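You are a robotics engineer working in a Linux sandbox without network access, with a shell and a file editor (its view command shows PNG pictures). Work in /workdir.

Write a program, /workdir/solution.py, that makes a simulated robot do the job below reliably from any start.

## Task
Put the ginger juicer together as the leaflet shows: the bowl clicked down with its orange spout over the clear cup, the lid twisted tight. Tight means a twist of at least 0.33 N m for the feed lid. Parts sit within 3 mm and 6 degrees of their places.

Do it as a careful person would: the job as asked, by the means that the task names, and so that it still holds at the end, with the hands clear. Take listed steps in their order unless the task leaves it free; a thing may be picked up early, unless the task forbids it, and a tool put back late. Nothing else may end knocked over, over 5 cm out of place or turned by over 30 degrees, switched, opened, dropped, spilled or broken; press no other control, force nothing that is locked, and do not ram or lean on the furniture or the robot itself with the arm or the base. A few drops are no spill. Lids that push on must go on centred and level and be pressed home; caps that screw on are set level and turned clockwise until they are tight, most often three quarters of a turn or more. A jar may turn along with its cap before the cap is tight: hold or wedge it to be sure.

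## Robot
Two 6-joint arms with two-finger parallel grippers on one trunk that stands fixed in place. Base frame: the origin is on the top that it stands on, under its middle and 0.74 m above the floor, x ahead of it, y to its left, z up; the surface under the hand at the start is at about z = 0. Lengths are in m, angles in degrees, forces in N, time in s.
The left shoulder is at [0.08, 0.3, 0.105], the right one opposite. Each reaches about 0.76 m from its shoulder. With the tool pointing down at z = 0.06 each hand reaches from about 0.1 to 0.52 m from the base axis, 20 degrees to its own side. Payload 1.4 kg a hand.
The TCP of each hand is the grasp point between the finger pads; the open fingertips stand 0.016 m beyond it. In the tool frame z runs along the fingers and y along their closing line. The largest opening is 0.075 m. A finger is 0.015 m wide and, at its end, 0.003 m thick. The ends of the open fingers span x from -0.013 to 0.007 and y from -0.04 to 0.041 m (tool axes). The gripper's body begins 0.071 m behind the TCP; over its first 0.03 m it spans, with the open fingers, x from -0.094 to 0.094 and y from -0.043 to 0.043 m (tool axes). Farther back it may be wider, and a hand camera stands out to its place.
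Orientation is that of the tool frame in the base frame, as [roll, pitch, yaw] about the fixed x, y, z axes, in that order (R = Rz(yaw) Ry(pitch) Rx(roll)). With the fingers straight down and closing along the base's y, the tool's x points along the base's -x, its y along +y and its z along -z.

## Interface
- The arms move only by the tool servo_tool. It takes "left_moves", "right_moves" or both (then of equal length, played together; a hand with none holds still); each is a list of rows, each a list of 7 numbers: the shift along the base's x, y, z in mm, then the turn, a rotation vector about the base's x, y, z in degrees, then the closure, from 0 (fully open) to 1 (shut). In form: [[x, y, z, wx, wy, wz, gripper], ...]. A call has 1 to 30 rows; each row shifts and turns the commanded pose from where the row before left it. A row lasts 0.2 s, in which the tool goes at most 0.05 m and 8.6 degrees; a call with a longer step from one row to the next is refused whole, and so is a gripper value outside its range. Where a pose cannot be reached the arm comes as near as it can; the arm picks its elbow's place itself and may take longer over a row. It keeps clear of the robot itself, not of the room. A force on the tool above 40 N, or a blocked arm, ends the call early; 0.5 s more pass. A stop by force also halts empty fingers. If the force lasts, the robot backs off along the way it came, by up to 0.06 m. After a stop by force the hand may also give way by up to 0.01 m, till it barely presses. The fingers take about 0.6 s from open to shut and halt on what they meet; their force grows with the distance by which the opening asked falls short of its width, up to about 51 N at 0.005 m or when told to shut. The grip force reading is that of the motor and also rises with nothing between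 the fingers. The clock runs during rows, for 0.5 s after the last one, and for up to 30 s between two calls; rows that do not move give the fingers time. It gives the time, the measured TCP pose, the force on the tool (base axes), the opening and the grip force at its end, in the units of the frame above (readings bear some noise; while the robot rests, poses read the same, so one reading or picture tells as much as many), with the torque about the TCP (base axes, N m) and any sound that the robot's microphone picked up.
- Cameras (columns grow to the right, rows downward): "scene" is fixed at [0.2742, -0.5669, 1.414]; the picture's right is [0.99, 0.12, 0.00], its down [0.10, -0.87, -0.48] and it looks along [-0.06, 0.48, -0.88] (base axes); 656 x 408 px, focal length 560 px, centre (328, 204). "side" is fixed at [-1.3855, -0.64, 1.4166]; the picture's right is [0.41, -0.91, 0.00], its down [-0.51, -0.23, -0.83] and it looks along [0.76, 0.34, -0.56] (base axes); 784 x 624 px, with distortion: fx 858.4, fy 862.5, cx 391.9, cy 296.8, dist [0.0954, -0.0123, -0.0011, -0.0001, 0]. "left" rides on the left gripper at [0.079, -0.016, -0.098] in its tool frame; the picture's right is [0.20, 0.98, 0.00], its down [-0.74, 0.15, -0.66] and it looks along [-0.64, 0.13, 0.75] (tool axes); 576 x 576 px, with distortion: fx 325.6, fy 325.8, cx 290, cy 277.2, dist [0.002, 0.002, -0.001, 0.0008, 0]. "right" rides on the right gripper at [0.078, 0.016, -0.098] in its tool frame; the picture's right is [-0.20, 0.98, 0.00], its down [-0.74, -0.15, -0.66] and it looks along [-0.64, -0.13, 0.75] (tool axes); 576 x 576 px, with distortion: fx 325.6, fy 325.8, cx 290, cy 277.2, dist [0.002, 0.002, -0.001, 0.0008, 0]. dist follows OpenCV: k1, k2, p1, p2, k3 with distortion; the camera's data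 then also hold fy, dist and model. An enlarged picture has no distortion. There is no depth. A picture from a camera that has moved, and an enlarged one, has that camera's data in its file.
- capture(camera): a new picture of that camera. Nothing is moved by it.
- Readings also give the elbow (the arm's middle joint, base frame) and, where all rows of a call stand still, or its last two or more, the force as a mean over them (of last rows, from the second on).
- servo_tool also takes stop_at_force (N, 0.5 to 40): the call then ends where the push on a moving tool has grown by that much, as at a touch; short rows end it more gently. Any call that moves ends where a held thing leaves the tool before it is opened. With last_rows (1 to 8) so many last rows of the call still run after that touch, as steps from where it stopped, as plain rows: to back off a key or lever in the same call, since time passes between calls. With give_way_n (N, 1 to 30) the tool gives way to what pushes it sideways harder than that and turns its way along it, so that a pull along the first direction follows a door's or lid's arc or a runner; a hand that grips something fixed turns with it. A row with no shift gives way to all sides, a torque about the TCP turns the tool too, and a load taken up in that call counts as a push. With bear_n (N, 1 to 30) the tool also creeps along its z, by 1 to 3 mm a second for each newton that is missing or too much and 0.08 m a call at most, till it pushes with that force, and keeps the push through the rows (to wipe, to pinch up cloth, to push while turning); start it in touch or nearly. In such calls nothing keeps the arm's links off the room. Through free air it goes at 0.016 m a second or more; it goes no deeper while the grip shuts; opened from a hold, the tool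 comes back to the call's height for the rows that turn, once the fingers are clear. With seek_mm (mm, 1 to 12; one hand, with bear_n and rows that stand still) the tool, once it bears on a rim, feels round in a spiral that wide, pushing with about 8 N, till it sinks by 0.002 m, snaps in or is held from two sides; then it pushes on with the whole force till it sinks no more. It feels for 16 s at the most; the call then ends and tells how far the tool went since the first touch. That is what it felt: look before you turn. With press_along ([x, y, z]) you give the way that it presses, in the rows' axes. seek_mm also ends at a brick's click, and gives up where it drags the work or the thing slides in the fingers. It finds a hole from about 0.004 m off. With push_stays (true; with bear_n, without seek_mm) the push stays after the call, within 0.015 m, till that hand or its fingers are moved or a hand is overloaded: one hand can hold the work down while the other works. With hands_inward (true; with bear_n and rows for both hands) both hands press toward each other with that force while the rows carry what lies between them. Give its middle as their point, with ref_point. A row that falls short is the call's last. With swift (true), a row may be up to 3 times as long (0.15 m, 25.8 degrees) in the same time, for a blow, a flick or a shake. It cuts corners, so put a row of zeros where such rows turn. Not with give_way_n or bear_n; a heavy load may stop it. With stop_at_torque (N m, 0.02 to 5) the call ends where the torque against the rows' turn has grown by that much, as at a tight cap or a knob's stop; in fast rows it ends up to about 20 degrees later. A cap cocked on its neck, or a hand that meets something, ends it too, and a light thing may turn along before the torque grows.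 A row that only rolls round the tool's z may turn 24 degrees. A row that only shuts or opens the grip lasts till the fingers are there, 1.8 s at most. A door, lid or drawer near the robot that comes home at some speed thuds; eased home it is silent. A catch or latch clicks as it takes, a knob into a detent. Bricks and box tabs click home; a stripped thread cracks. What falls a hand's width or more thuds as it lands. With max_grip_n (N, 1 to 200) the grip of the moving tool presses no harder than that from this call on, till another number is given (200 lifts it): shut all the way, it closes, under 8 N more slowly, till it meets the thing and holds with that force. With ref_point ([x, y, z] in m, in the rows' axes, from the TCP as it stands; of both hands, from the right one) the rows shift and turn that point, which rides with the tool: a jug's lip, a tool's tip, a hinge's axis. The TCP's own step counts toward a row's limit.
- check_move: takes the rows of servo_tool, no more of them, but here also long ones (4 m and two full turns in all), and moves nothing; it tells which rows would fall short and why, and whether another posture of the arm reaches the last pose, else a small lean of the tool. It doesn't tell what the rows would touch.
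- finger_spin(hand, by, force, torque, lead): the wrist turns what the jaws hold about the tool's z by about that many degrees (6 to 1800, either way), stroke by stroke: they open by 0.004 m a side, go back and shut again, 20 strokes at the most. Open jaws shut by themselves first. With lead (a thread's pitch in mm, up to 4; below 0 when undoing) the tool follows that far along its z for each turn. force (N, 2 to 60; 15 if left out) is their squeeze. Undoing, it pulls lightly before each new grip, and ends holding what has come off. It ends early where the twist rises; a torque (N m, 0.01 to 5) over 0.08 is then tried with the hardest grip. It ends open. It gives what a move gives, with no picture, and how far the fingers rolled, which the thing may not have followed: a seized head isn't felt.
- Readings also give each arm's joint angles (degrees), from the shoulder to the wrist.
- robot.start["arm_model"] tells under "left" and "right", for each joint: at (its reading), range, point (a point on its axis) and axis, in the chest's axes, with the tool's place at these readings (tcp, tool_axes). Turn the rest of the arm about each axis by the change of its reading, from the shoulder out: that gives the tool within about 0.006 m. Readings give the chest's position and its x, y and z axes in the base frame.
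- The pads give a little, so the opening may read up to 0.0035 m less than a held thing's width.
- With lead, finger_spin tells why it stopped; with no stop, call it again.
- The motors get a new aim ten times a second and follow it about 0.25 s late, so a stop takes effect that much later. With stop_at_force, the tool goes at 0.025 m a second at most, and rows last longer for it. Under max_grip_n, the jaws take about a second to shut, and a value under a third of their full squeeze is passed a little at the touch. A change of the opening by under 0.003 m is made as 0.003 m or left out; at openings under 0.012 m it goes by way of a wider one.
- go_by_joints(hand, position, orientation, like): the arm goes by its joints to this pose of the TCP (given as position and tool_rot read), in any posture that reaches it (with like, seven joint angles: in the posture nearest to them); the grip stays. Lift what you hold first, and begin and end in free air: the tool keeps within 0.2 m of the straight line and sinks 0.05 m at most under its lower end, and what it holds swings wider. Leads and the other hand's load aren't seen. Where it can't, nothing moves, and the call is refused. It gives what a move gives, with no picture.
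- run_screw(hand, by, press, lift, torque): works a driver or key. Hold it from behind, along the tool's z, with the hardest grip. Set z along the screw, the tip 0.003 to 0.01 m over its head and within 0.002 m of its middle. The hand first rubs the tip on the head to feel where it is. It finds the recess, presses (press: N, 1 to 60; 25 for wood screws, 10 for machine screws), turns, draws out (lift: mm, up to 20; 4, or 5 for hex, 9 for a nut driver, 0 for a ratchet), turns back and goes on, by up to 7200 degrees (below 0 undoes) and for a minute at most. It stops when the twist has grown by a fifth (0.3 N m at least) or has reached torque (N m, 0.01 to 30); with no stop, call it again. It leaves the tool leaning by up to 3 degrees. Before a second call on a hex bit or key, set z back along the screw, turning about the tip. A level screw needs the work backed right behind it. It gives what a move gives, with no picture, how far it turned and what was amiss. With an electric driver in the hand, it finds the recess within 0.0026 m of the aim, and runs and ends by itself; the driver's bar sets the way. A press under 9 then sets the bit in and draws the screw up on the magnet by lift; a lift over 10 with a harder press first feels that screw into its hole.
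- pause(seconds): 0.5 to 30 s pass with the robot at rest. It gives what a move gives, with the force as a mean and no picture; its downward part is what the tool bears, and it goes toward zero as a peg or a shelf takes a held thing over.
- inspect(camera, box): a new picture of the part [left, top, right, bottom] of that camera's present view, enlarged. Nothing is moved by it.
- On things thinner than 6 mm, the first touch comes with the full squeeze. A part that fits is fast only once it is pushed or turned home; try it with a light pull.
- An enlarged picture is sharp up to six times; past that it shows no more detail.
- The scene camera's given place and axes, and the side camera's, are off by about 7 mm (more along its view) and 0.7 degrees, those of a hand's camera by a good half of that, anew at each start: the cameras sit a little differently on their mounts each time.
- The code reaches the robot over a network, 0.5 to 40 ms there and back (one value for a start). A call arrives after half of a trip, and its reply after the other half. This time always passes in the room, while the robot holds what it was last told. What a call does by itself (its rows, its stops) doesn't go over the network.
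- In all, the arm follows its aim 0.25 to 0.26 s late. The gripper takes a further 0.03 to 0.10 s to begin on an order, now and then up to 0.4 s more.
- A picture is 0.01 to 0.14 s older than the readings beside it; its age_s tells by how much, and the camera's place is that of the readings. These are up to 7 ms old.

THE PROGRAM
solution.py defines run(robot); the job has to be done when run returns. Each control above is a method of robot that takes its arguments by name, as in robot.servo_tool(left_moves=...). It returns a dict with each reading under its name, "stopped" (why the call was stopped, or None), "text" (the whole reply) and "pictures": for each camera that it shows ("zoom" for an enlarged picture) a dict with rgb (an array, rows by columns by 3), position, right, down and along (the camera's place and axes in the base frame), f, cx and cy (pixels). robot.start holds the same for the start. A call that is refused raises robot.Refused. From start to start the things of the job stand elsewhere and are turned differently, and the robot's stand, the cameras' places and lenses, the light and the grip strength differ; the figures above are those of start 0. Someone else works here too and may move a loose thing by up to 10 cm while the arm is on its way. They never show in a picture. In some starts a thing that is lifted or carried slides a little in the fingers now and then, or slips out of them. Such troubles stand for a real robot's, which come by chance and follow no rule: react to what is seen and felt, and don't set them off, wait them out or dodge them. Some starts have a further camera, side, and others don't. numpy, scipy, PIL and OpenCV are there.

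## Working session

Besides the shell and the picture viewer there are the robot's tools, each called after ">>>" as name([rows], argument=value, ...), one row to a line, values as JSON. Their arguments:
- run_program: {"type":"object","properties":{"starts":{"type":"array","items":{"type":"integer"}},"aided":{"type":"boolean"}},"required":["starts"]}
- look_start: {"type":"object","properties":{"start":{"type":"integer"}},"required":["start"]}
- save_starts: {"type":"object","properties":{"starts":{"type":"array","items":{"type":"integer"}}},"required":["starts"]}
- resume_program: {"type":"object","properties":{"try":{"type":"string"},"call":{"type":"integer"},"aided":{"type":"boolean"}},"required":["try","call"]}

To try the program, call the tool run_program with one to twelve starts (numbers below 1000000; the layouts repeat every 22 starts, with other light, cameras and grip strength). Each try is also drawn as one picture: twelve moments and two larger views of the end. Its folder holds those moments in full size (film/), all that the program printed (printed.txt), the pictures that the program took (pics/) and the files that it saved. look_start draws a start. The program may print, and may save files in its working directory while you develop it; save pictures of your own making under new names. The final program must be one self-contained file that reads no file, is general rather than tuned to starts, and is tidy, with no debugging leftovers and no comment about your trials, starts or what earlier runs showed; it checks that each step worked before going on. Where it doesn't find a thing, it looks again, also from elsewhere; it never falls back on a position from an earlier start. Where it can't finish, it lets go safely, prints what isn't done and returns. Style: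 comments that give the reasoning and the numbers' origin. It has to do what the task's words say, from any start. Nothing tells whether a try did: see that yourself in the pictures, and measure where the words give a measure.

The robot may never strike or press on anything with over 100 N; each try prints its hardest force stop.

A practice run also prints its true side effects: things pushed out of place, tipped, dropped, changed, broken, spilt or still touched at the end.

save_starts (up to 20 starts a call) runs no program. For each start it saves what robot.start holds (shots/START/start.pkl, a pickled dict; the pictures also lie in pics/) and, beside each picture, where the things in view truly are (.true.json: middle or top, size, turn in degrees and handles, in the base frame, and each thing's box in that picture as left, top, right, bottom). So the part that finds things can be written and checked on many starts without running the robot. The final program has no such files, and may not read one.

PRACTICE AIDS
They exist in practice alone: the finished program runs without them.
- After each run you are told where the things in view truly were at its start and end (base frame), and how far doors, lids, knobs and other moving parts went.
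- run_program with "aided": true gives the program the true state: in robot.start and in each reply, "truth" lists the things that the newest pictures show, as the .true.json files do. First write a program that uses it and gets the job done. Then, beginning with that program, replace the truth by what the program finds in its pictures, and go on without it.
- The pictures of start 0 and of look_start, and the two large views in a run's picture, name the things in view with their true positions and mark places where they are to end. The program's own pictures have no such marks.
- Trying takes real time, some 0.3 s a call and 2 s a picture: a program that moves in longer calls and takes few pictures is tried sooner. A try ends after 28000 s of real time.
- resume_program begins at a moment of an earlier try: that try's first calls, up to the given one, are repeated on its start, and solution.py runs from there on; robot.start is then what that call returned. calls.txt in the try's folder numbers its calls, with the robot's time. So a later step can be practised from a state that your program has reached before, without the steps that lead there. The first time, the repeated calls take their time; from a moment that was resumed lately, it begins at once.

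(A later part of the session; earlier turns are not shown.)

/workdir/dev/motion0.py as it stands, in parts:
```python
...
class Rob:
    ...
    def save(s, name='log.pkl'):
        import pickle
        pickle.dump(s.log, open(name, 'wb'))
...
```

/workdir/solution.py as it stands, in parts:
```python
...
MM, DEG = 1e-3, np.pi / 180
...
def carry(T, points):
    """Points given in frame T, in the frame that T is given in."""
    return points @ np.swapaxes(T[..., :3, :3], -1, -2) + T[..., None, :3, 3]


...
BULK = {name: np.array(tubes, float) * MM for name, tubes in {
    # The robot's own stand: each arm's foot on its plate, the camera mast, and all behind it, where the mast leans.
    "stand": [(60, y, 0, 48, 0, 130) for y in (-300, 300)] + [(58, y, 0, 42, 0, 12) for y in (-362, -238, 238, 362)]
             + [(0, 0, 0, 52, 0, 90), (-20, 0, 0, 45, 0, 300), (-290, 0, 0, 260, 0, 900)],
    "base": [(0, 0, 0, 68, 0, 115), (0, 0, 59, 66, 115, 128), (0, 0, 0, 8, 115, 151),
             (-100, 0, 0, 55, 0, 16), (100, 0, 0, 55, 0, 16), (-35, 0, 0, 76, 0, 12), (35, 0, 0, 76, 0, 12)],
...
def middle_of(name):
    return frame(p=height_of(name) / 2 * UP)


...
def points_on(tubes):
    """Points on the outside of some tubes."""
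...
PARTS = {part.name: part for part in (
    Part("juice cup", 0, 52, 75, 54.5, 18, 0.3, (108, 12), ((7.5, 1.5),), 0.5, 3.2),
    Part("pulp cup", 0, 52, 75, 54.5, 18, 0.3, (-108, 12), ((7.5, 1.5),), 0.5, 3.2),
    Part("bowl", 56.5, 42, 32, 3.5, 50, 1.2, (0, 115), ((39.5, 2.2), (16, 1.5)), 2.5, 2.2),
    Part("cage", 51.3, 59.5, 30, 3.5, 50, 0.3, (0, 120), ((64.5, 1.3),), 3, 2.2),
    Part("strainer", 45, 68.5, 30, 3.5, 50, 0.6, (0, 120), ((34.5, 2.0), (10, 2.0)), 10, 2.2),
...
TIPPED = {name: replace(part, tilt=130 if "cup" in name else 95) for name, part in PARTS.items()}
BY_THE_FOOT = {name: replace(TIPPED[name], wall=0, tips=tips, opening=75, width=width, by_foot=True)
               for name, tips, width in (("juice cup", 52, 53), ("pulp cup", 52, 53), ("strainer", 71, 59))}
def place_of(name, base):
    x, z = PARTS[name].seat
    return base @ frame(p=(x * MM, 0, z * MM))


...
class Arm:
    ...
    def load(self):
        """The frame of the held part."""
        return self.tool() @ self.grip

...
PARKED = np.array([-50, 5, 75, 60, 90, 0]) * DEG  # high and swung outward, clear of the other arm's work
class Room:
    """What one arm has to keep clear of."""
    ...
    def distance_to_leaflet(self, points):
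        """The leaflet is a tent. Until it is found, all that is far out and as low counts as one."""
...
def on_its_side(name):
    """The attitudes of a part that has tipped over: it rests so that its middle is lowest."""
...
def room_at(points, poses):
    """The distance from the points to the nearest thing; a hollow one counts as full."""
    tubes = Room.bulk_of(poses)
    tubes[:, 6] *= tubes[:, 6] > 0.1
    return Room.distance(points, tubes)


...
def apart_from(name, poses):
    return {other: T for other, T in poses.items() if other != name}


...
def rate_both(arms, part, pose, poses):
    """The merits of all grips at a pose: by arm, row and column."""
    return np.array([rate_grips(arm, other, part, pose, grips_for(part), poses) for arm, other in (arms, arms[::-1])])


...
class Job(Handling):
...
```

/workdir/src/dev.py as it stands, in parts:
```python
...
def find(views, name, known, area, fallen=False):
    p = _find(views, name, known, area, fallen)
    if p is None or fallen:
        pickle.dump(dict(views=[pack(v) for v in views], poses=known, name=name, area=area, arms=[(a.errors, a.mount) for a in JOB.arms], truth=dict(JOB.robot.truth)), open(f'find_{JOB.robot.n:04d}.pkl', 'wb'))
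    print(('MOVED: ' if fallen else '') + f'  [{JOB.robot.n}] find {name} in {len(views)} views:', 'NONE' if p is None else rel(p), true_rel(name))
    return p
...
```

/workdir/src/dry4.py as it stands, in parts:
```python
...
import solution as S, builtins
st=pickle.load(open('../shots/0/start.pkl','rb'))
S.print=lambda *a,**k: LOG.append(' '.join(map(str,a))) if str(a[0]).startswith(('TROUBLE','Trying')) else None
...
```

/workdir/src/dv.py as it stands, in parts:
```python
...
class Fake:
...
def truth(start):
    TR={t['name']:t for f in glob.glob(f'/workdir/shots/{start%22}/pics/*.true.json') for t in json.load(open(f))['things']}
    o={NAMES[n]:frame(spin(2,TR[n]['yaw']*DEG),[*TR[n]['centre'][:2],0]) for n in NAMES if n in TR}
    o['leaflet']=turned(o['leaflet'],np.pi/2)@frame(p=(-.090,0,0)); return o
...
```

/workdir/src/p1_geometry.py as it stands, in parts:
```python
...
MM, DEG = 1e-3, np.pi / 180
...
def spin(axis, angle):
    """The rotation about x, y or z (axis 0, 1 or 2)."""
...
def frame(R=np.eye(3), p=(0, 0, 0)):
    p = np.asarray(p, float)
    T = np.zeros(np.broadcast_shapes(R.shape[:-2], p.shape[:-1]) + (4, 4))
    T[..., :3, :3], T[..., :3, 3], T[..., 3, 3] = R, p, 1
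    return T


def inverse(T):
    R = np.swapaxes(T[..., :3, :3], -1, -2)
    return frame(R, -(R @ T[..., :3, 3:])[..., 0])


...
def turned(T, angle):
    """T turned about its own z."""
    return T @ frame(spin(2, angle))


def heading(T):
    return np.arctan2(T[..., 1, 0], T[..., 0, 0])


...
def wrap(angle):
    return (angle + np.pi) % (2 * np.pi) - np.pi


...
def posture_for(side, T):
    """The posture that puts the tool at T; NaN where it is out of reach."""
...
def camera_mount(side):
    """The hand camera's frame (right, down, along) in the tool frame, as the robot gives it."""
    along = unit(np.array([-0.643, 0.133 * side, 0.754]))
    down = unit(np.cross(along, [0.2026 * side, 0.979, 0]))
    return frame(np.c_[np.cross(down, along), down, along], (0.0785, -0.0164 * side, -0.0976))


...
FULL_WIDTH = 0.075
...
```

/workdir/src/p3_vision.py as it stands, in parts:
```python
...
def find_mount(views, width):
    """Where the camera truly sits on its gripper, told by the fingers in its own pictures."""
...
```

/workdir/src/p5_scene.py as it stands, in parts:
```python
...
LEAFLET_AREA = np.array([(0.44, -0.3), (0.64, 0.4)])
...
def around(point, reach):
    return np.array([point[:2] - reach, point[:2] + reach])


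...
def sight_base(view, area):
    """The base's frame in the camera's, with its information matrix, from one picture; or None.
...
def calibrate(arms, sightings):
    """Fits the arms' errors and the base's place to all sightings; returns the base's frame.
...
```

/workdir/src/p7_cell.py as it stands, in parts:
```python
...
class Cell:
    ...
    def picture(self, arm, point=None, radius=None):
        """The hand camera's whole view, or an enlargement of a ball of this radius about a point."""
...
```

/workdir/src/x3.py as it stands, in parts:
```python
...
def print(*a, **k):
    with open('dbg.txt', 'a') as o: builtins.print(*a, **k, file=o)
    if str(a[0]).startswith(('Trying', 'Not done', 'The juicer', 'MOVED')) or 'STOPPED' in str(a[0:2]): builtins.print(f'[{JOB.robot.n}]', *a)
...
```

```bash
cd /workdir/src; cat dry3.py | tail -45; cat p4_arm.py
```

```text
Job.post_observer=po

_r=Room.route
def rr(s,goal,rng):
    try: return _r(s,goal,rng)
    except NoWay:
        if os.environ.get('V'): builtins.print("NOWAY",[sys._getframe(i).f_code.co_name for i in range(1,5)],s.arm.name,s.arm.held and s.arm.held.name,(s.arm.q/DEG).round(),(goal/DEG).round(),s.arm.tool(np.array([s.arm.q,goal]))[:,:3,3].ravel(),s.clearance(np.array([s.arm.q,goal]),s.arm.hand()),(joint_room(np.array([s.arm.q,goal]))/DEG).round(1))
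        raise
Room.route=rr
import os
T=[truth(s) for s in range(20)]
def gap(n,poses):
    pts=carry(poses[n],points_on(BULK[n])); g=room_at(pts,apart_from(n,poses)).min()
    return min(g,(Room(None,None,poses).distance_to_leaflet(pts)).min())
if sys.argv[1]=='gaps':
    for n in PARTS: builtins.print(n,np.sort([gap(n,t)/MM for t in T if n in t]).round()[:8])
    sys.exit()
def synth(rng):
    while True:
        b=T[rng.integers(20)]; P={k:b[k] for k in ('base','leaflet')}; ok=True
        for n in sorted(PARTS,key=lambda n:-BULK[n][:,3].max()):
            for _ in range(200):
                t=T[rng.integers(20)]
                if n not in t: continue
                p=t[n].copy(); p[1,3]+=(P['base']-t['base'])[1,3]; p[:2,3]+=rng.normal(size=2)*.02
                P[n]=turned(p,rng.normal()*.5)
                if gap(n,P)>15*MM and abs(p[1,3])<.47 and p[0,3]>.03: break
            else: ok=False
        if not ok: continue
        n=list(PARTS)[rng.integers(8)]
        for _ in range(50):
            a=rng.uniform(0,7); Q=dict(P); Q[n]=frame(p=np.array([np.cos(a),np.sin(a),0])*rng.uniform(.05,.1))@P[n]
            if gap(n,Q)>10*MM and abs(Q[n][1,3])<.48 and .03<Q[n][0,3]<.53: return Q,n
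for s in range(int(sys.argv[1]),int(sys.argv[2])):
    job=Job(Fake(st)); LOG=[]; OUT=[]; COUNT=[0,0]; t=time.time(); rng=np.random.default_rng(s); job.rng=rng
    for a in job.arms: a.q=PARKED.copy(); a.errors=rng.normal(size=18)*ERROR_SIZES*.7
    job.poses,moved=synth(rng); P0=dict(job.poses); job.survey=lambda:True
    def seek(name,area,fallen=False): job.poses[name]=job.lost[name]
    job.seek=seek
    steps=list(job.steps())
    while steps and job.carry_out(*steps[0]): steps.pop(0)
    left=[t for t,_ in steps]
    builtins.print(s,'LEFT',left[:1],f'{time.time()-t:.0f}s','NOOBS'*('NO OBSERVER' in OUT),len(LOG),LOG[-1:]); 
    if left: builtins.print('   moved',moved,{n:(p[:2,3].round(3).tolist()) for n,p in P0.items()}); pickle.dump(P0,open(f'/tmp/synth{s}.pkl','wb'))
    sys.stdout.flush()


# ---------------------------------------------------------------------------------------------
# An arm: where it truly is, and how to make its soft joints go somewhere
# ---------------------------------------------------------------------------------------------

# Each joint is a spring from its reading to its command. The rates (N m/rad) come from pressing
# on the table; SLACK is how far friction lets a joint trail its command.
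STIFFNESS = np.array([80, 80, 80, 10, 10, 10])
SLACK = np.array([0.33, 0.70, 0.80, 0.85, 0.62, 0.52]) * DEG
# The arm model's unknowns and their usual sizes: six joint zeros, the gripper's seat, the foot's seat.
ERROR_SIZES = np.r_[np.array([1.5, 1.5, 1.5, 3, 3, 3]) * DEG, spread(4, 0.5), spread(8, 1.0)]
SLIDE_MARGIN = 12 * MM  # a carried part may slide this far in the fingers between two looks at it


class Arm:
    def __init__(self, robot, name):
        self.robot, self.name, self.side = robot, name, 1 if name == "left" else -1
        self.errors = np.zeros(len(ERROR_SIZES))
        self.mount = camera_mount(self.side)
        self.heard = ""
        self.read(robot.start)
        self.window = View(robot.start["pictures"][name], self)  # tells what the fingers leave of the camera's view
        self.window.blank_out(FULL_WIDTH, np.zeros((0, 4)))
        self.command = self.q.copy()
        self.closure, self.grip_force = 0.0, 200
        self.held, self.grip = None, None  # the part in the hand, and its frame in the tool's
        self.lead = np.array([-SLACK, SLACK])  # command less reading while a joint runs down or up

    def read(self, reply):
        # The tool's pose is given with finer figures than the joints are.
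        R = Rotation.from_euler("xyz", reply[self.name + "_tool_rot"], degrees=True).as_matrix()
        self.q = posture_for(self.side, frame(R, reply[self.name + "_position"]))
        self.width = reply[self.name + "_width"]
        self.force, self.moment = np.array(reply[self.name + "_wrist_force"]), np.array(reply[self.name + "_moment"])
        self.heard += "".join(line for line in reply["text"].splitlines() if line.startswith("heard"))

    def seats(self):
        at_foot = frame(p=foot(self.side))
        return at_foot @ twist(self.errors[12:]) @ inverse(at_foot), twist(self.errors[6:12])

    def links(self, q):
        under, beyond = self.seats()
        *arm, tool = (under @ T for T in link_frames(self.side, q + self.errors[:6]))
        return *arm, tool @ beyond

    def tool(self, q=None):
        return self.links(self.q if q is None else q)[-1]

    def camera(self, q=None):
        return self.tool(q) @ self.mount

    def load(self):
        """The frame of the held part."""
        return self.tool() @ self.grip

    def posture(self, tool):
        """The readings at which the tool truly is at this frame."""
        under, beyond = self.seats()
        return posture_for(self.side, inverse(under) @ tool @ inverse(beyond)) - self.errors[:6]

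    def balls(self, q, hand):
        """The centres and radii of the links' balls, then of the given ones of the hand."""
        groups = (*LINK_BALLS, hand)
        centres = np.concatenate([carry(T, balls[:, :3]) for T, balls in zip(self.links(q), groups)], -2)
        return centres, np.concatenate([balls[:, 3] for balls in groups])

    def hand(self):
        """The balls of the gripper and of what it holds."""
        load = carry(self.grip, points_on(BULK[self.held.name])) if self.held else np.zeros((0, 3))
        return np.vstack([hand_balls(self.side, self.width), np.c_[load, np.full(len(load), SLIDE_MARGIN)]])

    def bend(self, q, force, point):
        """How far the commands must lie beyond q for the hand to push with force at point (tool frame)."""
        moved = carry(self.tool(q[..., None, :] + 1e-4 * np.eye(7, 6)), point[None])[..., 0, :]
        return (moved[..., :6, :] - moved[..., 6:, :]) @ force / 1e-4 / STIFFNESS

    def play(self, commands, rest=0, pace=1.0):
        """Runs through commanded postures, then stands for `rest` rows of 0.2 s."""
        path = [self.command]
        for goal in commands:
            probe = link_frames(self.side, np.linspace(path[-1], goal, 11))[-1]
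            rate = 10 * untwist(inverse(probe[:-1]) @ probe[1:])
            # 30 mm and 6 degrees a row are two thirds of what is allowed.
            count = max(length(rate[:, :3]).max() / (30 * MM), length(rate[:, 3:]).max() / (6 * DEG)) / pace
            path += list(np.linspace(path[-1], goal, int(count) + 2)[1:])
        path = np.array(path + [path[-1]] * rest)
        T = link_frames(self.side, path)[-1]
        turns = Rotation.from_matrix(T[1:, :3, :3] @ np.swapaxes(T[:-1, :3, :3], 1, 2)).as_rotvec()
        rows = np.c_[np.diff(T[:, :3, 3], axis=0) / MM, turns / DEG, np.full(len(turns), self.closure)]
        for first in range(0, len(rows), 30):
            reply = self.robot.servo_tool(**{self.name + "_moves": rows[first:first + 30].tolist()},
                                          max_grip_n=self.grip_force)
            self.read(reply)
            self.command = path[min(first + 30, len(rows))]
            if reply["stopped"] or "out of reach" in reply["text"]:
                self.take_stock(reply)
                raise Trouble(f"the {self.name} arm was stopped: {reply['stopped'] or 'out of reach'}")
        return reply

    def take_stock(self, reply):
        """Rows count from the commanded pose, which no reading tells; this sets it to the present one."""
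        self.command = self.q.copy()
        try:
            self.read(self.robot.go_by_joints(hand=self.name, position=reply[self.name + "_position"],
                                              orientation=reply[self.name + "_tool_rot"],
                                              like=reply[self.name + "_joint angles"]))
        except self.robot.Refused:
            pass  # after a stop the command lies near the present pose anyway

    def glide(self, postures, push=0.0, learn=True, rest=4, pace=1.0):
        """Follows postures closely by commanding each joint ahead by its friction and its load.

        push (N) is a further downward force at the held part's axis, or at the fingertips.
        """
        path = np.vstack([self.q, postures])
        steps = np.diff(path, axis=0)
        # A joint with next to nothing to do is left stuck in the middle of its slack.
        way = np.sign(steps) * (abs(path[-1] - path[0]) + abs(steps) > 0.12 * DEG)
        lead = np.where(way == 0, self.lead.mean(0), np.where(way > 0, self.lead[1], self.lead[0]))
        point = self.grip[:3, 3] if self.held else np.array([0, 0, FINGER[0, 0]])
        weight = self.held.weight if self.held else 0.0
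        lead = lead + self.bend(path[1:], (weight - push) * UP, point)
        # At the start and at each corner, a row only takes up the slack, so that all joints set off together.
        corner = np.r_[True, (unit(steps[1:]) * unit(steps[:-1])).sum(1) < 0.9]
        commands = np.stack([path[:-1] + lead, path[1:] + lead], 1)[np.c_[corner, np.ones_like(corner)]]
        reply = self.play(commands, rest, pace)
        if learn:
            # A joint stops 0.2 degrees to either side by chance, so only part of a miss is learnt.
            miss = np.clip(path[-1] - self.q, -0.7 * DEG, 0.7 * DEG) * (abs(path[-1] - path[0]) > 0.4 * DEG)
            self.lead += miss * np.where([way[-1] < 0, way[-1] > 0], 0.35, 0.15)
        return reply

    def line(self, goal, step=8 * MM):
        """Postures along the straight way to a tool frame."""
        start = self.tool()
        way = untwist(inverse(start) @ goal)
        count = int(max(length(way[:3]) / step, length(way[3:]) / (3 * DEG))) + 1
        postures = self.posture(start @ twist(np.outer(np.arange(1, count + 1) / count, way)))
        if (joint_room(postures) < -2 * DEG).any():
            raise NoWay(f"the {self.name} arm cannot go straight to {goal[:3, 3].round(3)}")
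        return postures

    def over(self, tool, height):
        """The posture straight over a tool frame: at this height, or as near to it as the joints allow."""
        postures = self.posture(raised(tool, np.linspace(1, 0, 21) * height))
        return postures[np.minimum(joint_room(postures), 3 * DEG).argmax()]

    def carry_to(self, pose, **options):
        self.glide(self.line(pose @ inverse(self.grip)), **options)

    def holds(self):
        """Whether the opening is still that of the held part; the pads give by up to 3.5 mm."""
        expected = self.held.width * MM
        return max(expected - 3.5 * MM, 1.2 * MM) < self.width < expected + 4 * MM

    def open_to(self, width):
        self.closure = float(np.clip(1 - width / FULL_WIDTH, 0, 1))
        self.play([], rest=6)

    def shut(self, force):
        self.closure, self.grip_force = 1.0, force
        self.play([], rest=9)


# ---------------------------------------------------------------------------------------------
# Keeping clear
# ---------------------------------------------------------------------------------------------

# What stands over 0.6 m from the base is not surveyed; a press of 0.16 m may be among it.
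NEIGHBOURS = np.array([(0, 0, 600, 2000, 0, 170)]) * MM
# The loose things are at most 0.10 m tall. Travel stays above that, so that it does not matter
# if someone has moved one; only straight ways up and down go lower.
DECK = 0.10
TRAVEL_MARGIN = 15 * MM
PARKED = np.array([-50, 5, 75, 60, 90, 0]) * DEG  # high and swung outward, clear of the other arm's work


class Room:
    """What one arm has to keep clear of."""

    def __init__(self, arm, other, poses, floor=0.0):
        self.arm, self.floor, self.leaflet = arm, floor, poses.get("leaflet")
        self.tubes = self.bulk_of(poses)
        self.pits = np.zeros((0, 2))  # places around which the floor is lowered to the table
        self.others = np.zeros((0, 3)), np.zeros(0)
        if other:
            self.add(other, other.q, other.hand())

    @staticmethod
    def bulk_of(poses):
        """All tubes, each as a point on its axis, that axis, and its radii and ends."""
        groups = [(BULK[name], T) for name, T in {**STAND, **poses}.items() if name in BULK]
        if "base" in poses:
            groups.append((NEIGHBOURS, poses["base"]))
        return np.vstack([np.c_[carry(T, tubes[:, :3] * [1, 1, 0]), np.tile(T[:3, 2], (len(tubes), 1)), tubes[:, 2:]]
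                          for tubes, T in groups])

    def add(self, other, q, hand):
        """Adds the other arm in a posture; its small balls are thinned out and grown to match."""
        centres, radii = other.balls(q, hand)
        _, kept = np.unique(np.c_[np.round(centres / (25 * MM)), radii], axis=0, return_index=True)
        self.others = (np.vstack([self.others[0], centres[kept]]),
                       np.r_[self.others[1], np.maximum(radii[kept], 12 * MM)])

    @staticmethod
    def distance(points, tubes):
        origins, axes, (inner, outer, low, high) = tubes[:, :3], tubes[:, 3:6], tubes[:, 6:].T
        z = points @ axes.T - (origins * axes).sum(1)
        radius = np.sqrt(np.maximum(squared_distances(points, origins) - z * z, 0))
        across = np.maximum(radius - outer, np.where(inner > 0, inner - radius, -1))
        along = np.maximum(z - high, low - z)
        outside = np.hypot(np.maximum(across, 0), np.maximum(along, 0))
        return (outside + np.minimum(np.maximum(across, along), 0)).min(-1)

    def distance_to_leaflet(self, points):
        """The leaflet is a tent. Until it is found, all that is far out and as low counts as one."""
        height = LEAFLET_SLOPE * MM * np.cos(LEAFLET_LEAN)
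        if self.leaflet is None:
            return np.maximum(0.48 - points[..., 0], points[..., 2] - height)
        x, y, z = np.moveaxis(carry(inverse(self.leaflet), points), -1, 0)
        beside = np.minimum(abs(y) - LEAFLET_WIDTH * MM / 2, 0.47 - abs(y))  # the next one in the row may follow
        return np.maximum(np.maximum(z * np.sin(LEAFLET_LEAN) - x * np.cos(LEAFLET_LEAN), z - height), beside)

    @staticmethod
    def distance_to_balls(points, centres, radii):
        return (np.sqrt(squared_distances(points, centres)) - radii).min(-1, initial=1.0)

    def clearance(self, postures, hand):
        """The least gap in each of the postures; negative where it is out of the joints' range."""
        gaps = np.full(len(postures), -1.0)
        valid = np.flatnonzero(joint_room(postures) > -2 * DEG)
        upper = len(LINK_BALLS[0])
        for chunk in np.array_split(valid, len(valid) // 100 + 1):
            centres, radii = self.arm.balls(postures[chunk], hand)
            # The robot's own guard stops an arm up to 35 mm short of the other one.
            gap = np.minimum(self.distance_to_balls(centres, *self.others) - 35 * MM, self.distance_to_leaflet(centres))
            # The upper arm stands on its foot and cannot come down onto anything.
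            rest = centres[:, upper:]
            in_pit = (length(rest[..., None, :2] - self.pits) < 0.13).any(-1)
            height = rest[..., 2] - np.where(in_pit, 0, self.floor)
            gap[:, upper:] = np.minimum(gap[:, upper:], np.minimum(self.distance(rest, self.tubes), height))
            own = self.distance_to_balls(centres[:, -len(hand):], centres[:, :upper + 1], radii[:upper + 1])
            gap[:, -len(hand):] = np.minimum(gap[:, -len(hand):], own)
            gaps[chunk] = (gap - radii).min(-1)
        return gaps

    def route(self, goal, rng):
        """Waypoints from the arm's posture to goal: two random trees that grow toward each other."""
        arm, hand = self.arm, self.arm.hand()
        ends = np.array([arm.q, goal])
        # An end under the floor lies at a spot that has just been looked at.
        low = carry(arm.tool(ends), hand[:, :3])[..., 2].min(1) < self.floor + TRAVEL_MARGIN
        self.pits = arm.tool(ends)[low, :2, 3]
        margin = min(TRAVEL_MARGIN, self.clearance(ends, hand).min() - 2 * MM)
        # What is upright stays so. It is empty, so it may lean the more, the longer no way is found.
        level = bool(arm.held) and lean(arm.tool(ends) @ arm.grip).max() < 20 * DEG

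        def farthest(start, end):
            """The last posture before anything is in the way, and whether that is the end."""
            way = np.linspace(start, end, int(abs(end - start).max() / (1.5 * DEG)) + 2)
            good = self.clearance(way, hand) > margin
            if level:
                good &= lean(arm.tool(way) @ arm.grip) < (25 + count / 6) * DEG
            return (end, True) if good.all() else (way[max(good.argmin() - 3, 0)], False)

        trees = [[[ends[0]]], [[ends[1]]]]  # each node is kept as the whole way from its root
        target = goal
        for count in range(300):
            near = [min(tree, key=lambda way: length(way[-1] - target)) for tree in trees]
            reached = [farthest(way[-1], target) for way in near]
            if all(done for _, done in reached):
                way = near[0] + [target] + near[1][::-1]
                waypoints, at = [], 0
                while at < len(way) - 1:
                    at = next(k for k in range(len(way) - 1, at, -1) if k == at + 1 or farthest(way[at], way[k])[1])
                    waypoints.append(way[at])
                return np.array(waypoints)
            for tree, way, (q, _) in zip(trees, near, reached):
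                tree.append(way + [q])
            target = self.random_posture(ends, hand, level, min(0.3 + count / 60, 2.0), margin, rng)
        raise NoWay(f"no free way for the {arm.name} arm")

    def random_posture(self, ends, hand, level, boldness, margin, rng):
        arm = self.arm
        q = ends[0] + rng.random((30, 1)) * (ends[1] - ends[0]) + rng.normal(size=(30, 6)) * 20 * DEG * boldness
        if level:
            part = arm.tool(q) @ arm.grip
            leaning = twist(rng.normal(size=(30, 6)) * spread(0, (12, 12, 0)) * boldness)
            q = arm.posture(frame(spin(2, heading(part)), part[:, :3, 3]) @ leaning @ inverse(arm.grip))
        q = q[(joint_room(q) > 3 * DEG) & (self.clearance(q, hand) > margin)]
        return q[0] if len(q) else ends[1]
```

```bash
cd /workdir; python3 - <<'E'
from PIL import Image
ims=[Image.open(f'runs/057_start161/pics/{n}.png').convert('RGB') for n in ('479_right','509_right','536_right','562_left','520_left','440_right')]
boxes=[(100,40,340,280),(40,20,280,260),(0,40,240,280),(100,150,340,390),(60,40,300,280),(100,100,440,440)]
sheet=Image.new('RGB',(1440,960))
for i,(im,b) in enumerate(zip(ims,boxes)): sheet.paste(im.crop(b).resize((480,480),Image.LANCZOS),(i%3*480,i//3*480))
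sheet.save('/tmp/s161b.png')
E
sed -n 385,425p runs/057_start161/calls.txt | tr '\n' ';'
```

```text
385 859.4 s servo_tool;386 860.5 s pause;387 860.5 s capture;388 862.5 s servo_tool;389 864.1 s servo_tool;390 865.8 s servo_tool;391 870.0 s servo_tool;392 871.0 s pause;393 871.0 s capture;394 873.4 s servo_tool;395 876.0 s servo_tool;396 879.0 s servo_tool;397 879.7 s go_by_joints;398 881.5 s servo_tool;399 883.6 s servo_tool;400 885.4 s servo_tool;401 890.7 s servo_tool;402 892.5 s servo_tool;403 896.8 s servo_tool;404 898.5 s servo_tool;405 898.6 s capture;406 900.9 s servo_tool;407 902.6 s servo_tool;408 902.7 s capture;409 905.0 s servo_tool;410 906.8 s servo_tool;411 906.8 s capture;412 914.6 s servo_tool;413 916.4 s servo_tool;414 920.7 s servo_tool;415 922.5 s servo_tool;416 922.5 s capture;417 926.6 s servo_tool;418 928.4 s servo_tool;419 928.4 s capture;420 931.2 s servo_tool;421 932.9 s servo_tool;422 933.0 s capture;423 936.7 s servo_tool;424 938.4 s servo_tool;425 938.5 s capture;
```

View /tmp/s161b.png

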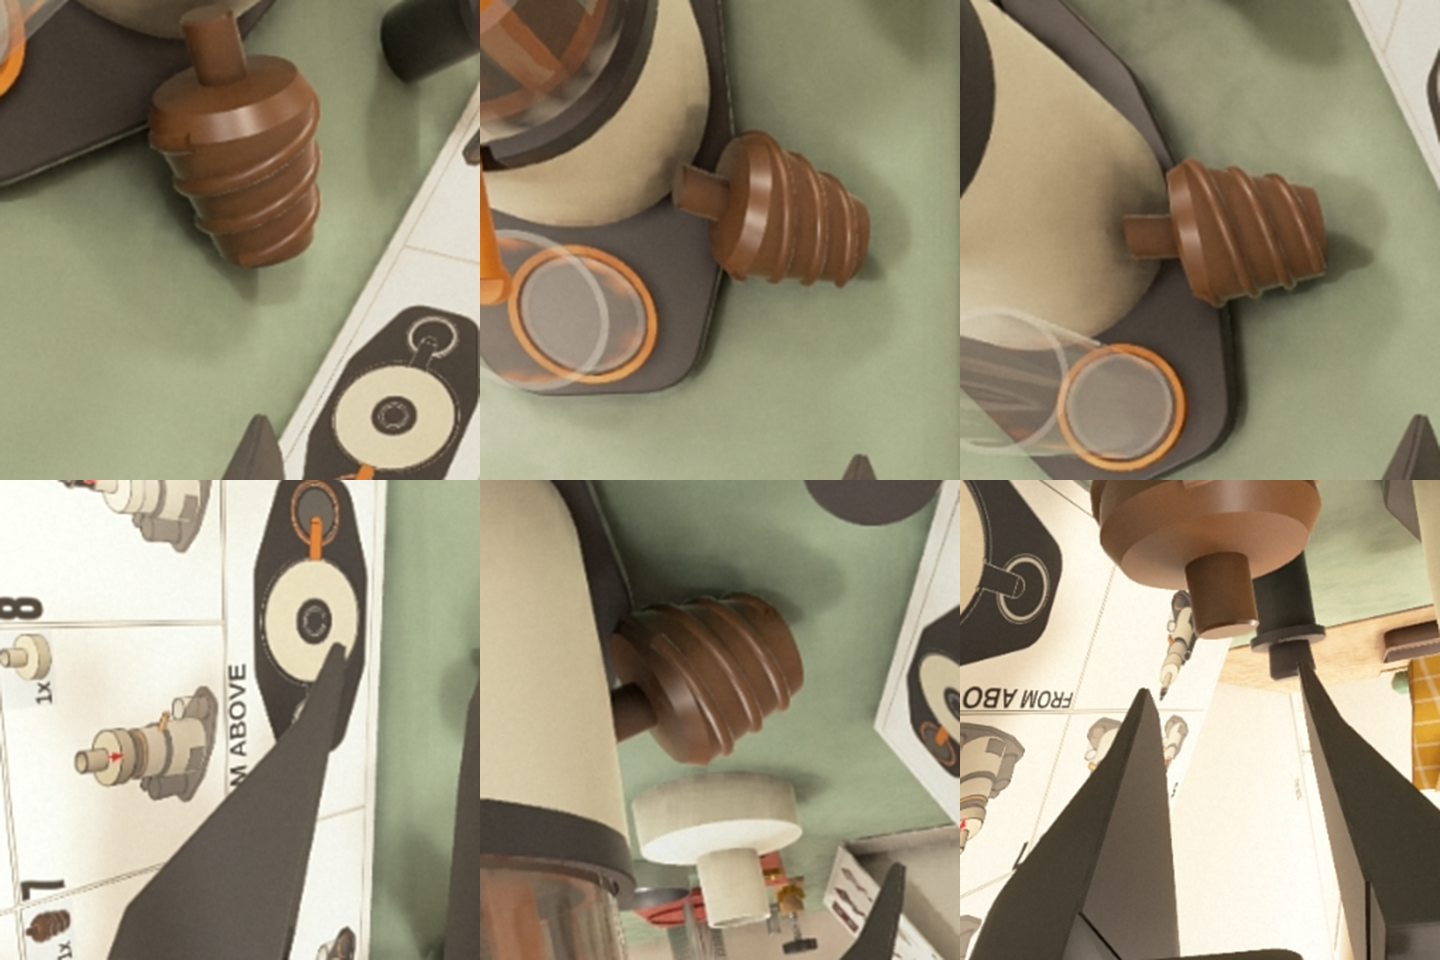

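```bash
cd /workdir/src; cat > t36.py <<'E'
from dv import *
import solution as S
st=pickle.load(open('../shots/0/start.pkl','rb'))
job=Job(Fake(st))
for a in job.arms: a.q=PARKED.copy()
P=truth(161%22)
for n in PARTS:
    if n=='auger': break
    P[n]=place_of(n,P['base'])
print({n:p[:2,3] for n,p in P.items()})
for head in (125,135,145,155,165):
    A=frame(spin(2,head*DEG)@spin(1,78*DEG),(0.421,-0.019,0.035))@inverse(middle_of('auger'))
    P['auger']=A
    out=[f"stem {rate_both(job.arms,TIPPED['auger'],A,P).max():.2f}"]
    for tips in (72,67,62,55):
        for tilt in (95,130):
            h=replace(TIPPED['auger'],wall=0,tips=tips,opening=75,width=52,by_foot=True,tilt=tilt)
            m=rate_both(job.arms,h,A,P); k,r,c=np.unravel_index(m.argmax(),m.shape)
            out.append(f"{tips}/{tilt}: {m.max():.2f} {'lr'[k]} t{r*5}")
    print(head,' | '.join(out))
E
time python3 t36.py; sed -n 1,200p p1_geometry.py | grep -n "FINGER" ; grep -n "def hand_balls" -A28 p1_geometry.py
```

```text
{'pulp cup': array([0.33 , 0.153]), 'juice cup': array([ 0.33 , -0.063]), 'cage': array([0.33 , 0.045]), 'strainer': array([0.33 , 0.045]), 'auger': array([ 0.463, -0.03 ]), 'pusher': array([0.47 , 0.142]), 'bowl': array([0.33 , 0.045]), 'lid': array([ 0.407, -0.287]), 'base': array([0.33 , 0.045]), 'leaflet': array([0.529, 0.045])}
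125 stem -0.02 | 72/95: 0.24 r t75 | 72/130: 0.24 r t75 | 67/95: 0.34 r t70 | 67/130: 0.34 r t70 | 62/95: 0.41 r t70 | 62/130: 0.41 r t70 | 55/95: 0.48 r t70 | 55/130: 0.48 r t70
135 stem -0.13 | 72/95: 0.07 r t85 | 72/130: 0.07 r t85 | 67/95: 0.21 r t80 | 67/130: 0.21 r t80 | 62/95: 0.24 r t80 | 62/130: 0.24 r t80 | 55/95: 0.28 r t80 | 55/130: 0.28 r t80
145 stem -0.11 | 72/95: -0.01 r t90 | 72/130: -0.01 r t90 | 67/95: 0.10 r t85 | 67/130: 0.10 r t85 | 62/95: 0.20 r t85 | 62/130: 0.20 r t85 | 55/95: 0.20 r t80 | 55/130: 0.20 r t80
155 stem -0.01 | 72/95: -0.11 r t90 | 72/130: -0.00 l t115 | 67/95: 0.06 r t90 | 67/130: 0.06 r t90 | 62/95: 0.00 r t85 | 62/130: 0.00 r t85 | 55/95: 0.20 r t85 | 55/130: 0.20 r t85
165 stem -0.01 | 72/95: 0.01 r t95 | 72/130: 0.01 r t95 | 67/95: 0.05 r t90 | 67/130: 0.05 r t90 | 62/95: 0.09 r t90 | 62/130: 0.09 r t90 | 55/95: 0.00 r t80 | 55/130: 0.00 r t80
200:FINGER = np.array([(15, -6, 8, 2.5), (-12.5, -26, 8, 6.4), (-34, -46, 8, 15.5),
217:def hand_balls(side, width):
218-    """Balls (x, y, z, radius) that stand for the gripper and its camera, in the tool frame."""
219-    corners = finger_corners(width, np.array([15, 8, 0, -12, -24, -36, -48, -66]) * MM)
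220-    points = np.vstack([corners.reshape(-1, 3), (corners[:, 4:, 1] + corners[:, 4:, 3]).reshape(-1, 3) / 2])
221-    body = np.c_[grid([-80, -44, -8], [-34, 0, 34], [-76]), np.full(9, 17)] * MM
222-    camera = ball_chain((30, -8 * side, -95), (84, -17 * side, -103), 0, 3)
223-    camera[:, 3] = np.array([12, 12, 27]) * MM
224-    return np.vstack([np.c_[points, np.zeros(len(points))], body, camera,
225-                      ball_chain((-44, 0, -110), (-44, 0, -170), 36, 3)])
226-
227-
228-# Balls for the upper arm, the forearm and the wrist, in their frames.
229-LINK_BALLS = (ball_chain((0, 0, 0), (0, 0, 264), 45, 6),
230-              ball_chain((45, 0, 55), (245, 0, 60), 42, 5),
231-              ball_chain((37, 0, 0), (74, 0, 0), 42, 2))
real	0m5.709s
user	0m4.545s
sys	0m0.892s
```

```bash
cd /workdir/src; cat ../runs/057_start161/pics/014_left.json; echo; grep -n "class View" -A42 p3_vision.py; grep -n "def camera_mount" -A12 p1_geometry.py; cat x3.py; cat dev.py | head -90
```

```text
{"position": [0.1469, 0.1463, 0.3095], "right": [0.2536, 0.9184, -0.3036], "down": [0.6124, 0.0905, 0.7853], "along": [0.7488, -0.3851, -0.5395], "f": 325.6, "cx": 290.0, "cy": 277.2, "fy": 325.8, "dist": [0.002, 0.002, -0.001, 0.0008, 0], "model": "radial", "age_s": 0.027}
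25:class View:
26-    """A hand camera's picture with the arm and the posture that it was taken in."""
27-
28-    def __init__(self, picture, arm):
29-        self.arm, self.q = arm, arm.q.copy()
30-        self.image = cv2.GaussianBlur(picture["rgb"].astype(np.float32), (0, 0), 0.8)
31-        self.focal = np.array([picture["f"], picture.get("fy", picture["f"])])
32-        self.centre = np.array([picture["cx"], picture["cy"]]) - 0.5  # pixels are counted from their middles
33-        self.distortion = picture.get("dist", np.zeros(5))
34-        self.free = np.ones(self.image.shape[:2], np.uint8)
35-        self.fields = {}
36-
37-    @property
38-    def camera(self):
39-        return self.arm.camera(self.q)
40-
41-    def project(self, points):
42-        """Pixels of points given in the camera's frame."""
43-        x, y = np.moveaxis(points[..., :2] / np.maximum(points[..., 2:], 1 * MM), -1, 0)
44-        k1, k2, p1, p2 = self.distortion[:4]
45-        x, y = np.clip(x, -2, 2), np.clip(y, -2, 2)  # the lens model holds only near the picture
46-        r2 = x * x + y * y
47-        gain = 1 + r2 * (k1 + k2 * r2) + 2 * (p1 * y + p2 * x)
48-        return np.stack([x * gain + p2 * r2, y * gain + p1 * r2], -1) * self.focal + self.centre
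49-
50-    def blank_out(self, width, balls):
51-        """Marks what the camera's own gripper and the given balls cover."""
52-        to_camera = inverse(self.arm.mount)
53-        pieces = [finger[k:k + 2].reshape(-1, 3) for finger in finger_corners(width) for k in range(len(FINGER) - 1)]
54-        pieces.append(grid([-93, 8], [-65, 65], [-58, -110]) * MM)
55-        for piece in pieces:
56-            hull = cv2.convexHull(self.project(carry(to_camera, piece)).astype(np.int32))
57-            cv2.fillConvexPoly(self.free, hull, 0)
58-        centres = carry(inverse(self.camera), balls[:, :3])
59-        for centre, pixel, radius in zip(centres, self.project(centres), balls[:, 3] + 8 * MM):
60-            if centre[2] > 0.45 * length(centre):
61-                cv2.circle(self.free, pixel.astype(int).tolist(), int(self.focal[0] * radius / centre[2]), 0, -1)
62-        rim = 2 * int(self.focal[0] * 0.012) + 1  # 1.5 mm at the fingertips
63-        self.free = cv2.erode(self.free, np.ones((rim, rim), np.uint8))
64-        self.free[:4] = self.free[-4:] = self.free[:, :4] = self.free[:, -4:] = 0
65-
66-    def leaving_out(self, poses):
67-        """The same picture with these things blanked out, so that their edges mislead no search."""
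192:def camera_mount(side):
193-    """The hand camera's frame (right, down, along) in the tool frame, as the robot gives it."""
194-    along = unit(np.array([-0.643, 0.133 * side, 0.754]))
195-    down = unit(np.cross(along, [0.2026 * side, 0.979, 0]))
196-    return frame(np.c_[np.cross(down, along), down, along], (0.0785, -0.0164 * side, -0.0976))
197-
198-
199-# Cross sections of a finger, measured in pictures: z, least x, most x, thickness (tool frame).
200-FINGER = np.array([(15, -6, 8, 2.5), (-12.5, -26, 8, 6.4), (-34, -46, 8, 15.5),
201-                   (-48, -93, 8, 21.5), (-71, -93, 5, 25)]) * MM
202-FULL_WIDTH = 0.075
203-
204-
import builtins, traceback
def print(*a, **k):
    with open('dbg.txt', 'a') as o: builtins.print(*a, **k, file=o)
    if str(a[0]).startswith(('Trying', 'Not done', 'The juicer', 'MOVED')) or 'STOPPED' in str(a[0:2]): builtins.print(f'[{JOB.robot.n}]', *a)
_co = Job.carry_out
def carry_out(self, text, step):
    if text in getattr(self, 'did', ()): return True
    r = _co(self, text, step)
    if r and 'clear' not in text: self.did = getattr(self, 'did', ()) + (text,)
    if 'base' in text: pickle.dump(dict(views=[pack(v) for v in self.views], poses=self.poses, arms=[(a.errors, a.mount) for a in JOB.arms], truth=dict(JOB.robot.truth)), open('survey.pkl', 'wb'))
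    checkpoint(text + f' cpu {time.process_time():.0f}'); return r
Job.carry_out = carry_out
_run = run
def run(robot):
    global Job
    job, extra = begin(robot, STATE); J = Job
    job.__class__ = J; Job = lambda robot: job
    try: _run(robot)
    except Exception as e:
        print(traceback.format_exc()); builtins.print('CRASH', repr(e))
    finally: Job = J


# ======================================= DEV ==========================================
import pickle, time, os, sys
np.set_printoptions(precision=2, suppress=True, linewidth=200)
NAMES={'pulp cup':'pulp cup','juice cup':'juice cup','wiper cage':'cage','cone strainer':'strainer','juicer auger':'auger','juicer pusher':'pusher','juicer bowl':'bowl','feed lid':'lid','juicer base':'base'}
class Spy:
    def __init__(s, robot, n=0): s.robot, s.start, s.n, s.truth, s.last = robot, robot.start, n, {}, None
    def __getattr__(s, k):
        f = getattr(s.robot, k)
        if not callable(f) or k == 'Refused': return f
        def call(**kw):
            if time.process_time() > 1300: raise RuntimeError('dev time limit')
            r = f(**kw); s.n += 1; s.last = r if 'left_position' in r else s.last
            with open('log.txt', 'a') as o:
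                o.write(f"--- {s.n} {k} " + ' '.join(f"{a}={len(b) if a.endswith('moves') else b}" for a, b in kw.items()) + ' by ' + '<'.join(sys._getframe(i).f_code.co_name for i in range(1, 5)) + '\n')
                if k not in ('capture', 'inspect'):
                    o.write('\n'.join(l for l in r['text'].splitlines() if not l.startswith(('chest', 'left_elbow', 'right_elbow', 'truth'))) + '\n')
            for t in r.get('truth') or ():
                nm = NAMES.get(t['name'], t['name']); old = s.truth.get(nm)
                if old and JOB and nm not in s.__dict__.setdefault('handled', set()) | {a.held and a.held.name for a in JOB.arms} and length(np.subtract(old[1]['centre'], t['centre'])) > .004:
                    print(f"MOVED {nm} between {old[0]} and {s.n}: {old[1]['centre']} -> {t['centre']} tilt {t['tilt']} mounted {nm in JOB.mounted}")
                s.truth[nm] = (s.n, t)
                if JOB and nm not in {a.held and a.held.name for a in JOB.arms}: s.__dict__.setdefault('handled', set()).discard(nm)
            if JOB: s.__dict__.setdefault('handled', set()).update(a.held and a.held.name for a in JOB.arms)
            if r.get('stopped'): print(f'  [{s.n}] STOPPED', r['stopped'])
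            for line in r['text'].splitlines():
                if any(w in line.lower() for w in ('sound', 'click', 'thud', 'crack', 'heard')): print(f'  [{s.n}] {line}')
            return r
        return call
def dots(im, uv, c=(255, 0, 255), r=6):
    for p in uv: cv2.circle(im, (int(p[0] * 8), int(p[1] * 8)), r, c, -1, cv2.LINE_AA, 3)
def overlay(v, poses, names, step=0.005):
    im = np.ascontiguousarray(v.image[..., ::-1].clip(0, 255).astype(np.uint8))
    for n, c in zip(names, [(255, 0, 255), (255, 255, 0), (0, 255, 0), (0, 255, 255), (0, 0, 255), (255, 0, 0)] * 3):
        P, *_ = outline(n, poses, v.camera, step); uv = v.project(carry(inverse(v.camera) @ poses[n], P)); dots(im, uv[v.shows(uv)], c)
    return im
JOB = None; KEEP = True
def rel(T):
    """pose relative to base in world-like axes, mm / deg"""
    b = JOB.poses['base']; R = spin(2, heading(b) + np.pi / 2); p = R.T @ (T - b)[:3, 3]; z = R.T @ T[:3, 2]
    return f"({p[0]/MM:.1f},{p[1]/MM:.1f},{p[2]/MM:.1f}) lean({z[0]/DEG:.1f},{z[1]/DEG:.1f}) yaw {wrap(heading(T)-heading(b))/DEG:.1f}"
def true_rel(name):
    tr = JOB.robot.truth
    if name not in tr or 'base' not in tr: return ''
    n, t = tr[name]; b = tr['base'][1]
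    return f"| true[{n}] ({(t['centre'][0]-b['centre'][0])/MM:.0f},{(t['centre'][1]-b['centre'][1])/MM:.0f},{t['foot_top_z'][0]/MM:.0f}..{t['foot_top_z'][1]/MM:.0f}) tilt {t['tilt']} yaw {wrap((t['yaw']-b['yaw'])*DEG)/DEG:.0f}"
_fit = fit
def fit(views, poses, loose, anchors=(), **k):
    r = _fit(views, poses, loose, anchors, **k)
    callers = [sys._getframe(i).f_code.co_name for i in (1, 2, 3, 4)]; caller = next(c for c in callers if c not in ('<listcomp>', 'measure', '<genexpr>'))
    if caller not in ('refined', 'find', 'fits', 'seek') and JOB:
        n = JOB.robot.n
        for name in loose:
            if name not in BULK or (len(loose) > 1 and r.seen[name] < 0.3): continue
            d = untwist(inverse(poses[name]) @ r.poses[name])
            print(f"  [{n}] {caller} {name} {rel(r.poses[name])} sup {r.support[name]:.2f}/{r.seen[name]:.1f} moved {length(d[:3])/MM:.1f}mm {length(d[3:])/DEG:.1f}d",
                  ' '.join(f"{a}:{r.support[a]:.2f}/{r.seen[a]:.1f}" for a in anchors), true_rel(name))
        cv2.imwrite(f'fit_{n:04d}.jpg', np.hstack([overlay(v, r.poses, [*loose, *anchors]) for v in views[-3:]]))
        if KEEP and caller in ('watch', 'sits', 'reach') and 'juice cup' in loose:
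            pickle.dump(dict(views=[pack(v) for v in views],
                             poses=poses, loose=loose, anchors=anchors, k=k, arms=[(a.errors, a.mount) for a in JOB.arms], result=r.poses, truth=dict(JOB.robot.truth)), open(f'fit_{n:04d}.pkl', 'wb'))
    return r
_find = find
def pack(v): return dict(arm=v.arm.name, q=v.q, image=v.image.astype(np.float16), focal=v.focal, centre=v.centre, distortion=v.distortion, free=np.packbits(v.free))
def find(views, name, known, area, fallen=False):
    p = _find(views, name, known, area, fallen)
    if p is None or fallen:
        pickle.dump(dict(views=[pack(v) for v in views], poses=known, name=name, area=area, arms=[(a.errors, a.mount) for a in JOB.arms], truth=dict(JOB.robot.truth)), open(f'find_{JOB.robot.n:04d}.pkl', 'wb'))
    print(('MOVED: ' if fallen else '') + f'  [{JOB.robot.n}] find {name} in {len(views)} views:', 'NONE' if p is None else rel(p), true_rel(name))
    return p
_play = Arm.play
def play(self, commands, *a, **k):
    with open('log.txt', 'a') as o: o.write(f"=== play {self.name} from {self.command / DEG} via {len(commands)}: " + ' '.join(str(np.round(c / DEG, 1)) for c in list(commands)[-4:]) + '\n')
    return _play(self, commands, *a, **k)
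Arm.play = play
_glide = Arm.glide
def glide(self, postures, *a, **k):
    reply = _glide(self, postures, *a, **k)
    d = (self.tool() - self.tool(postures[-1]))[:3, 3] / MM
    with open('log.txt', 'a') as o: o.write(f"=== MISS {self.name} {self.held and self.held.name} {(self.q - postures[-1]) / DEG} mm {d} lead {self.lead.ravel() / DEG}\n")
    return reply
Arm.glide = glide
def checkpoint(label, **extra):
    j = JOB; n = j.robot.n
    arms = [{k: v for k, v in vars(a).items() if k not in ('robot', 'window', 'held')} for a in j.arms]
    pickle.dump(dict(n=n, arms=arms, job={k: v for k, v in vars(j).items() if k not in ('robot', 'arms', 'views', 'sightings')}, packed=[pack(v) for v in j.views] if len(j.views) > 10 else [], truth=j.robot.truth, extra=extra), open(f'state_{n}.pkl', 'wb'))
    print(f'== checkpoint {label}: call {n}')
def begin(robot, state=None):
    global JOB
```

>>> save_starts(starts=[161])

```text
shots/161: start.pkl, pics/000_scene.true.json, pics/000_right.true.json, pics/000_left.true.json, pics/000_side.true.json
```

```bash
cd /workdir/src; sed -n 90,120p dev.py; cat > t37.py <<'E'
from dv import *
from PIL import Image
st=pickle.load(open('../shots/161/start.pkl','rb'))
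job=Job(Fake(st))
def pic(f):
    d=json.load(open(f[:-4]+'.json')); d['rgb']=np.array(Image.open(f).convert('RGB')); return d
for arm in job.arms:
    for other in job.arms: other.q=PARKED.copy()
    fs=[f for f in sorted(glob.glob(f'../runs/057_start161/pics/*_{arm.name}.png')) if 0<int(f.split('/')[-1][:3])<95]
    for k,f in enumerate(fs):
        d=pic(f); R=Rotation.from_matrix(np.c_[d['right'],d['down'],d['along']]).as_matrix()
        arm.q=posture_for(arm.side,frame(R,d['position'])@inverse(camera_mount(arm.side)))
        job.robot.capture=lambda camera:{'pictures':{camera:d}}
        v=job.picture(arm); job.views.append(v)
        if k==0: arm.mount=find_mount([arm.window,v],FULL_WIDTH)
        if k<7:
            s=sight_base(v,around(np.array([.33,.045]),.05 if k else .1))
            print(f[-14:],bool(s))
            if s: job.sightings.append((v,*s)); job.poses['base']=calibrate(job.arms,job.sightings)
b=job.poses['base']
if abs(wrap(heading(b)+np.pi/2))>1.5: b=turned(b,np.pi)
job.poses['base']=b
for n in ('leaflet','lid','pusher','auger'):
    job.poses[n]=find(job.views,n,job.poses,LEAFLET_AREA if n=='leaflet' else around(truth(161)[n][:3,3],.05)); print(n,job.poses[n][:3,3])
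job.lost={'auger':job.poses.pop('auger')}
job.mounted=['juice cup','pulp cup','bowl','cage','strainer']
for n in job.mounted: job.poses[n]=place_of(n,b)
pickle.dump(dict(poses=job.poses,lost=job.lost,mounted=job.mounted,arms=[(a.errors,a.mount) for a in job.arms]),open('/workdir/s161.pkl','wb'))
print(b[:3,3],[(a.errors[:6]/DEG).round(1) for a in job.arms])
E
time python3 t37.py
```

```text
    global JOB
    spy = Spy(robot); extra = {}
    if state:
        spy.start = dict(robot.start)
        if len(spy.start.get('pictures') or {}) < 2 or 'left' not in spy.start['pictures'] or 'right' not in spy.start['pictures']:
            spy.start['pictures'] = pickle.load(open('/workdir/shots/0/start.pkl', 'rb'))['pictures']
        if 'left_position' not in spy.start: spy.start.update({k: v for k, v in robot.pause(seconds=0.5).items() if k != 'pictures'}); spy.n += 1
    JOB = Job(spy)
    if state:
        D = pickle.load(open(state, 'rb')); spy.n += D['n']; spy.truth = D['truth']; vars(JOB).update(D['job']); extra = D['extra']
        for a, d in zip(JOB.arms, D['arms']): vars(a).update(d)
        for d in D.get('packed', ()):
            v = View.__new__(View); v.__dict__.update(d); v.arm = JOB.arms[d['arm'] == 'right']; v.image = d['image'].astype(np.float32)
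            v.free = np.unpackbits(d['free'])[:v.image[..., 0].size].reshape(v.image.shape[:2]); v.fields = {}; JOB.views.append(v)
    return JOB, extra
def force(arm):
    r = JOB.robot.last
    return f"F {np.array(r[arm.name+'_wrist_force'])} M {np.array(r[arm.name+'_moment'])} w {arm.width/MM:.1f} g {r[arm.name+'_finger_force']}"
s/014_left.png True
s/018_left.png True
s/022_left.png True
s/028_left.png True
s/031_left.png True
s/035_left.png True
s/039_left.png True
/058_right.png True
/062_right.png True
/066_right.png True
/070_right.png True
/074_right.png True
/078_right.png True
/081_right.png True
leaflet [0.535 0.033 0.001]
lid [ 0.404 -0.296  0.   ]
pusher [ 0.481  0.132 -0.   ]
auger [ 0.469 -0.041 -0.   ]
[0.337 0.038 0.   ] [array([ 1.5,  0.3,  0. , -4.7,  0.9,  3.1]), array([-0.9,  0.6,  0.6,  2.2,  1.5, -0.1])]
real	0m41.204s
user	0m47.001s
sys	0m0.383s
```

```bash
cd /workdir/src; cat > t38.py <<'E'
"""Monte Carlo of falls near where a part stood: is there a plan?"""
from dv import *
import solution as S
st=pickle.load(open('../shots/0/start.pkl','rb'))
job=Job(Fake(st))
for a in job.arms: a.q=PARKED.copy()
T=[truth(s) for s in range(20)]
EXTRA={'auger':replace(TIPPED['auger'],wall=0,tips=55,opening=75,width=55,by_foot=True),
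       'pusher':replace(TIPPED['pusher'],wall=0,tips=55,opening=66,width=37,by_foot=True)}
def gap(n,poses):
    pts=carry(poses[n],points_on(BULK[n])); g=room_at(pts,apart_from(n,poses)).min()
    return min(g,(Room(None,None,poses).distance_to_leaflet(pts)).min())
for name in sys.argv[2:]:
    rng=np.random.default_rng(1); res=[]
    while len(res)<int(sys.argv[1]):
        P=dict(T[rng.integers(20)])
        if name not in P: continue
        for n in PARTS:
            if n==name: break
            P[n]=place_of(n,P['base'])
        att=on_its_side(name); P[name]=frame(p=P[name][:3,3]+np.r_[rng.normal(size=2)*.035,0])@att[rng.integers(len(att))]
        if gap(name,P)<-6*MM: continue
        a=rate_both(job.arms,TIPPED[name],P[name],P).max()
        h=EXTRA.get(name) or BY_THE_FOOT.get(name)
        b=rate_both(job.arms,h,P[name],P).max() if h else -1
        res.append((a,b))
    r=np.array(res); print(name,'head grip',(r[:,0]>0).mean(),'either',(r.max(1)>0).mean(),'either>-0.1',(r.max(1)>-.1).mean()); sys.stdout.flush()
E
time python3 t38.py 60 auger pusher lid cage strainer "juice cup" "pulp cup"
```

```text
auger head grip 0.5166666666666667 either 0.6166666666666667 either>-0.1 0.9833333333333333
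pusher head grip 0.75 either 0.8666666666666667 either>-0.1 1.0
lid head grip 0.8666666666666667 either 0.8666666666666667 either>-0.1 0.8666666666666667
cage head grip 0.6666666666666666 either 0.6666666666666666 either>-0.1 1.0
strainer head grip 0.8333333333333334 either 0.9833333333333333 either>-0.1 1.0
juice cup head grip 0.8333333333333334 either 0.95 either>-0.1 1.0
pulp cup head grip 0.85 either 0.95 either>-0.1 1.0
real	1m46.973s
user	1m26.663s
sys	0m19.992s
```

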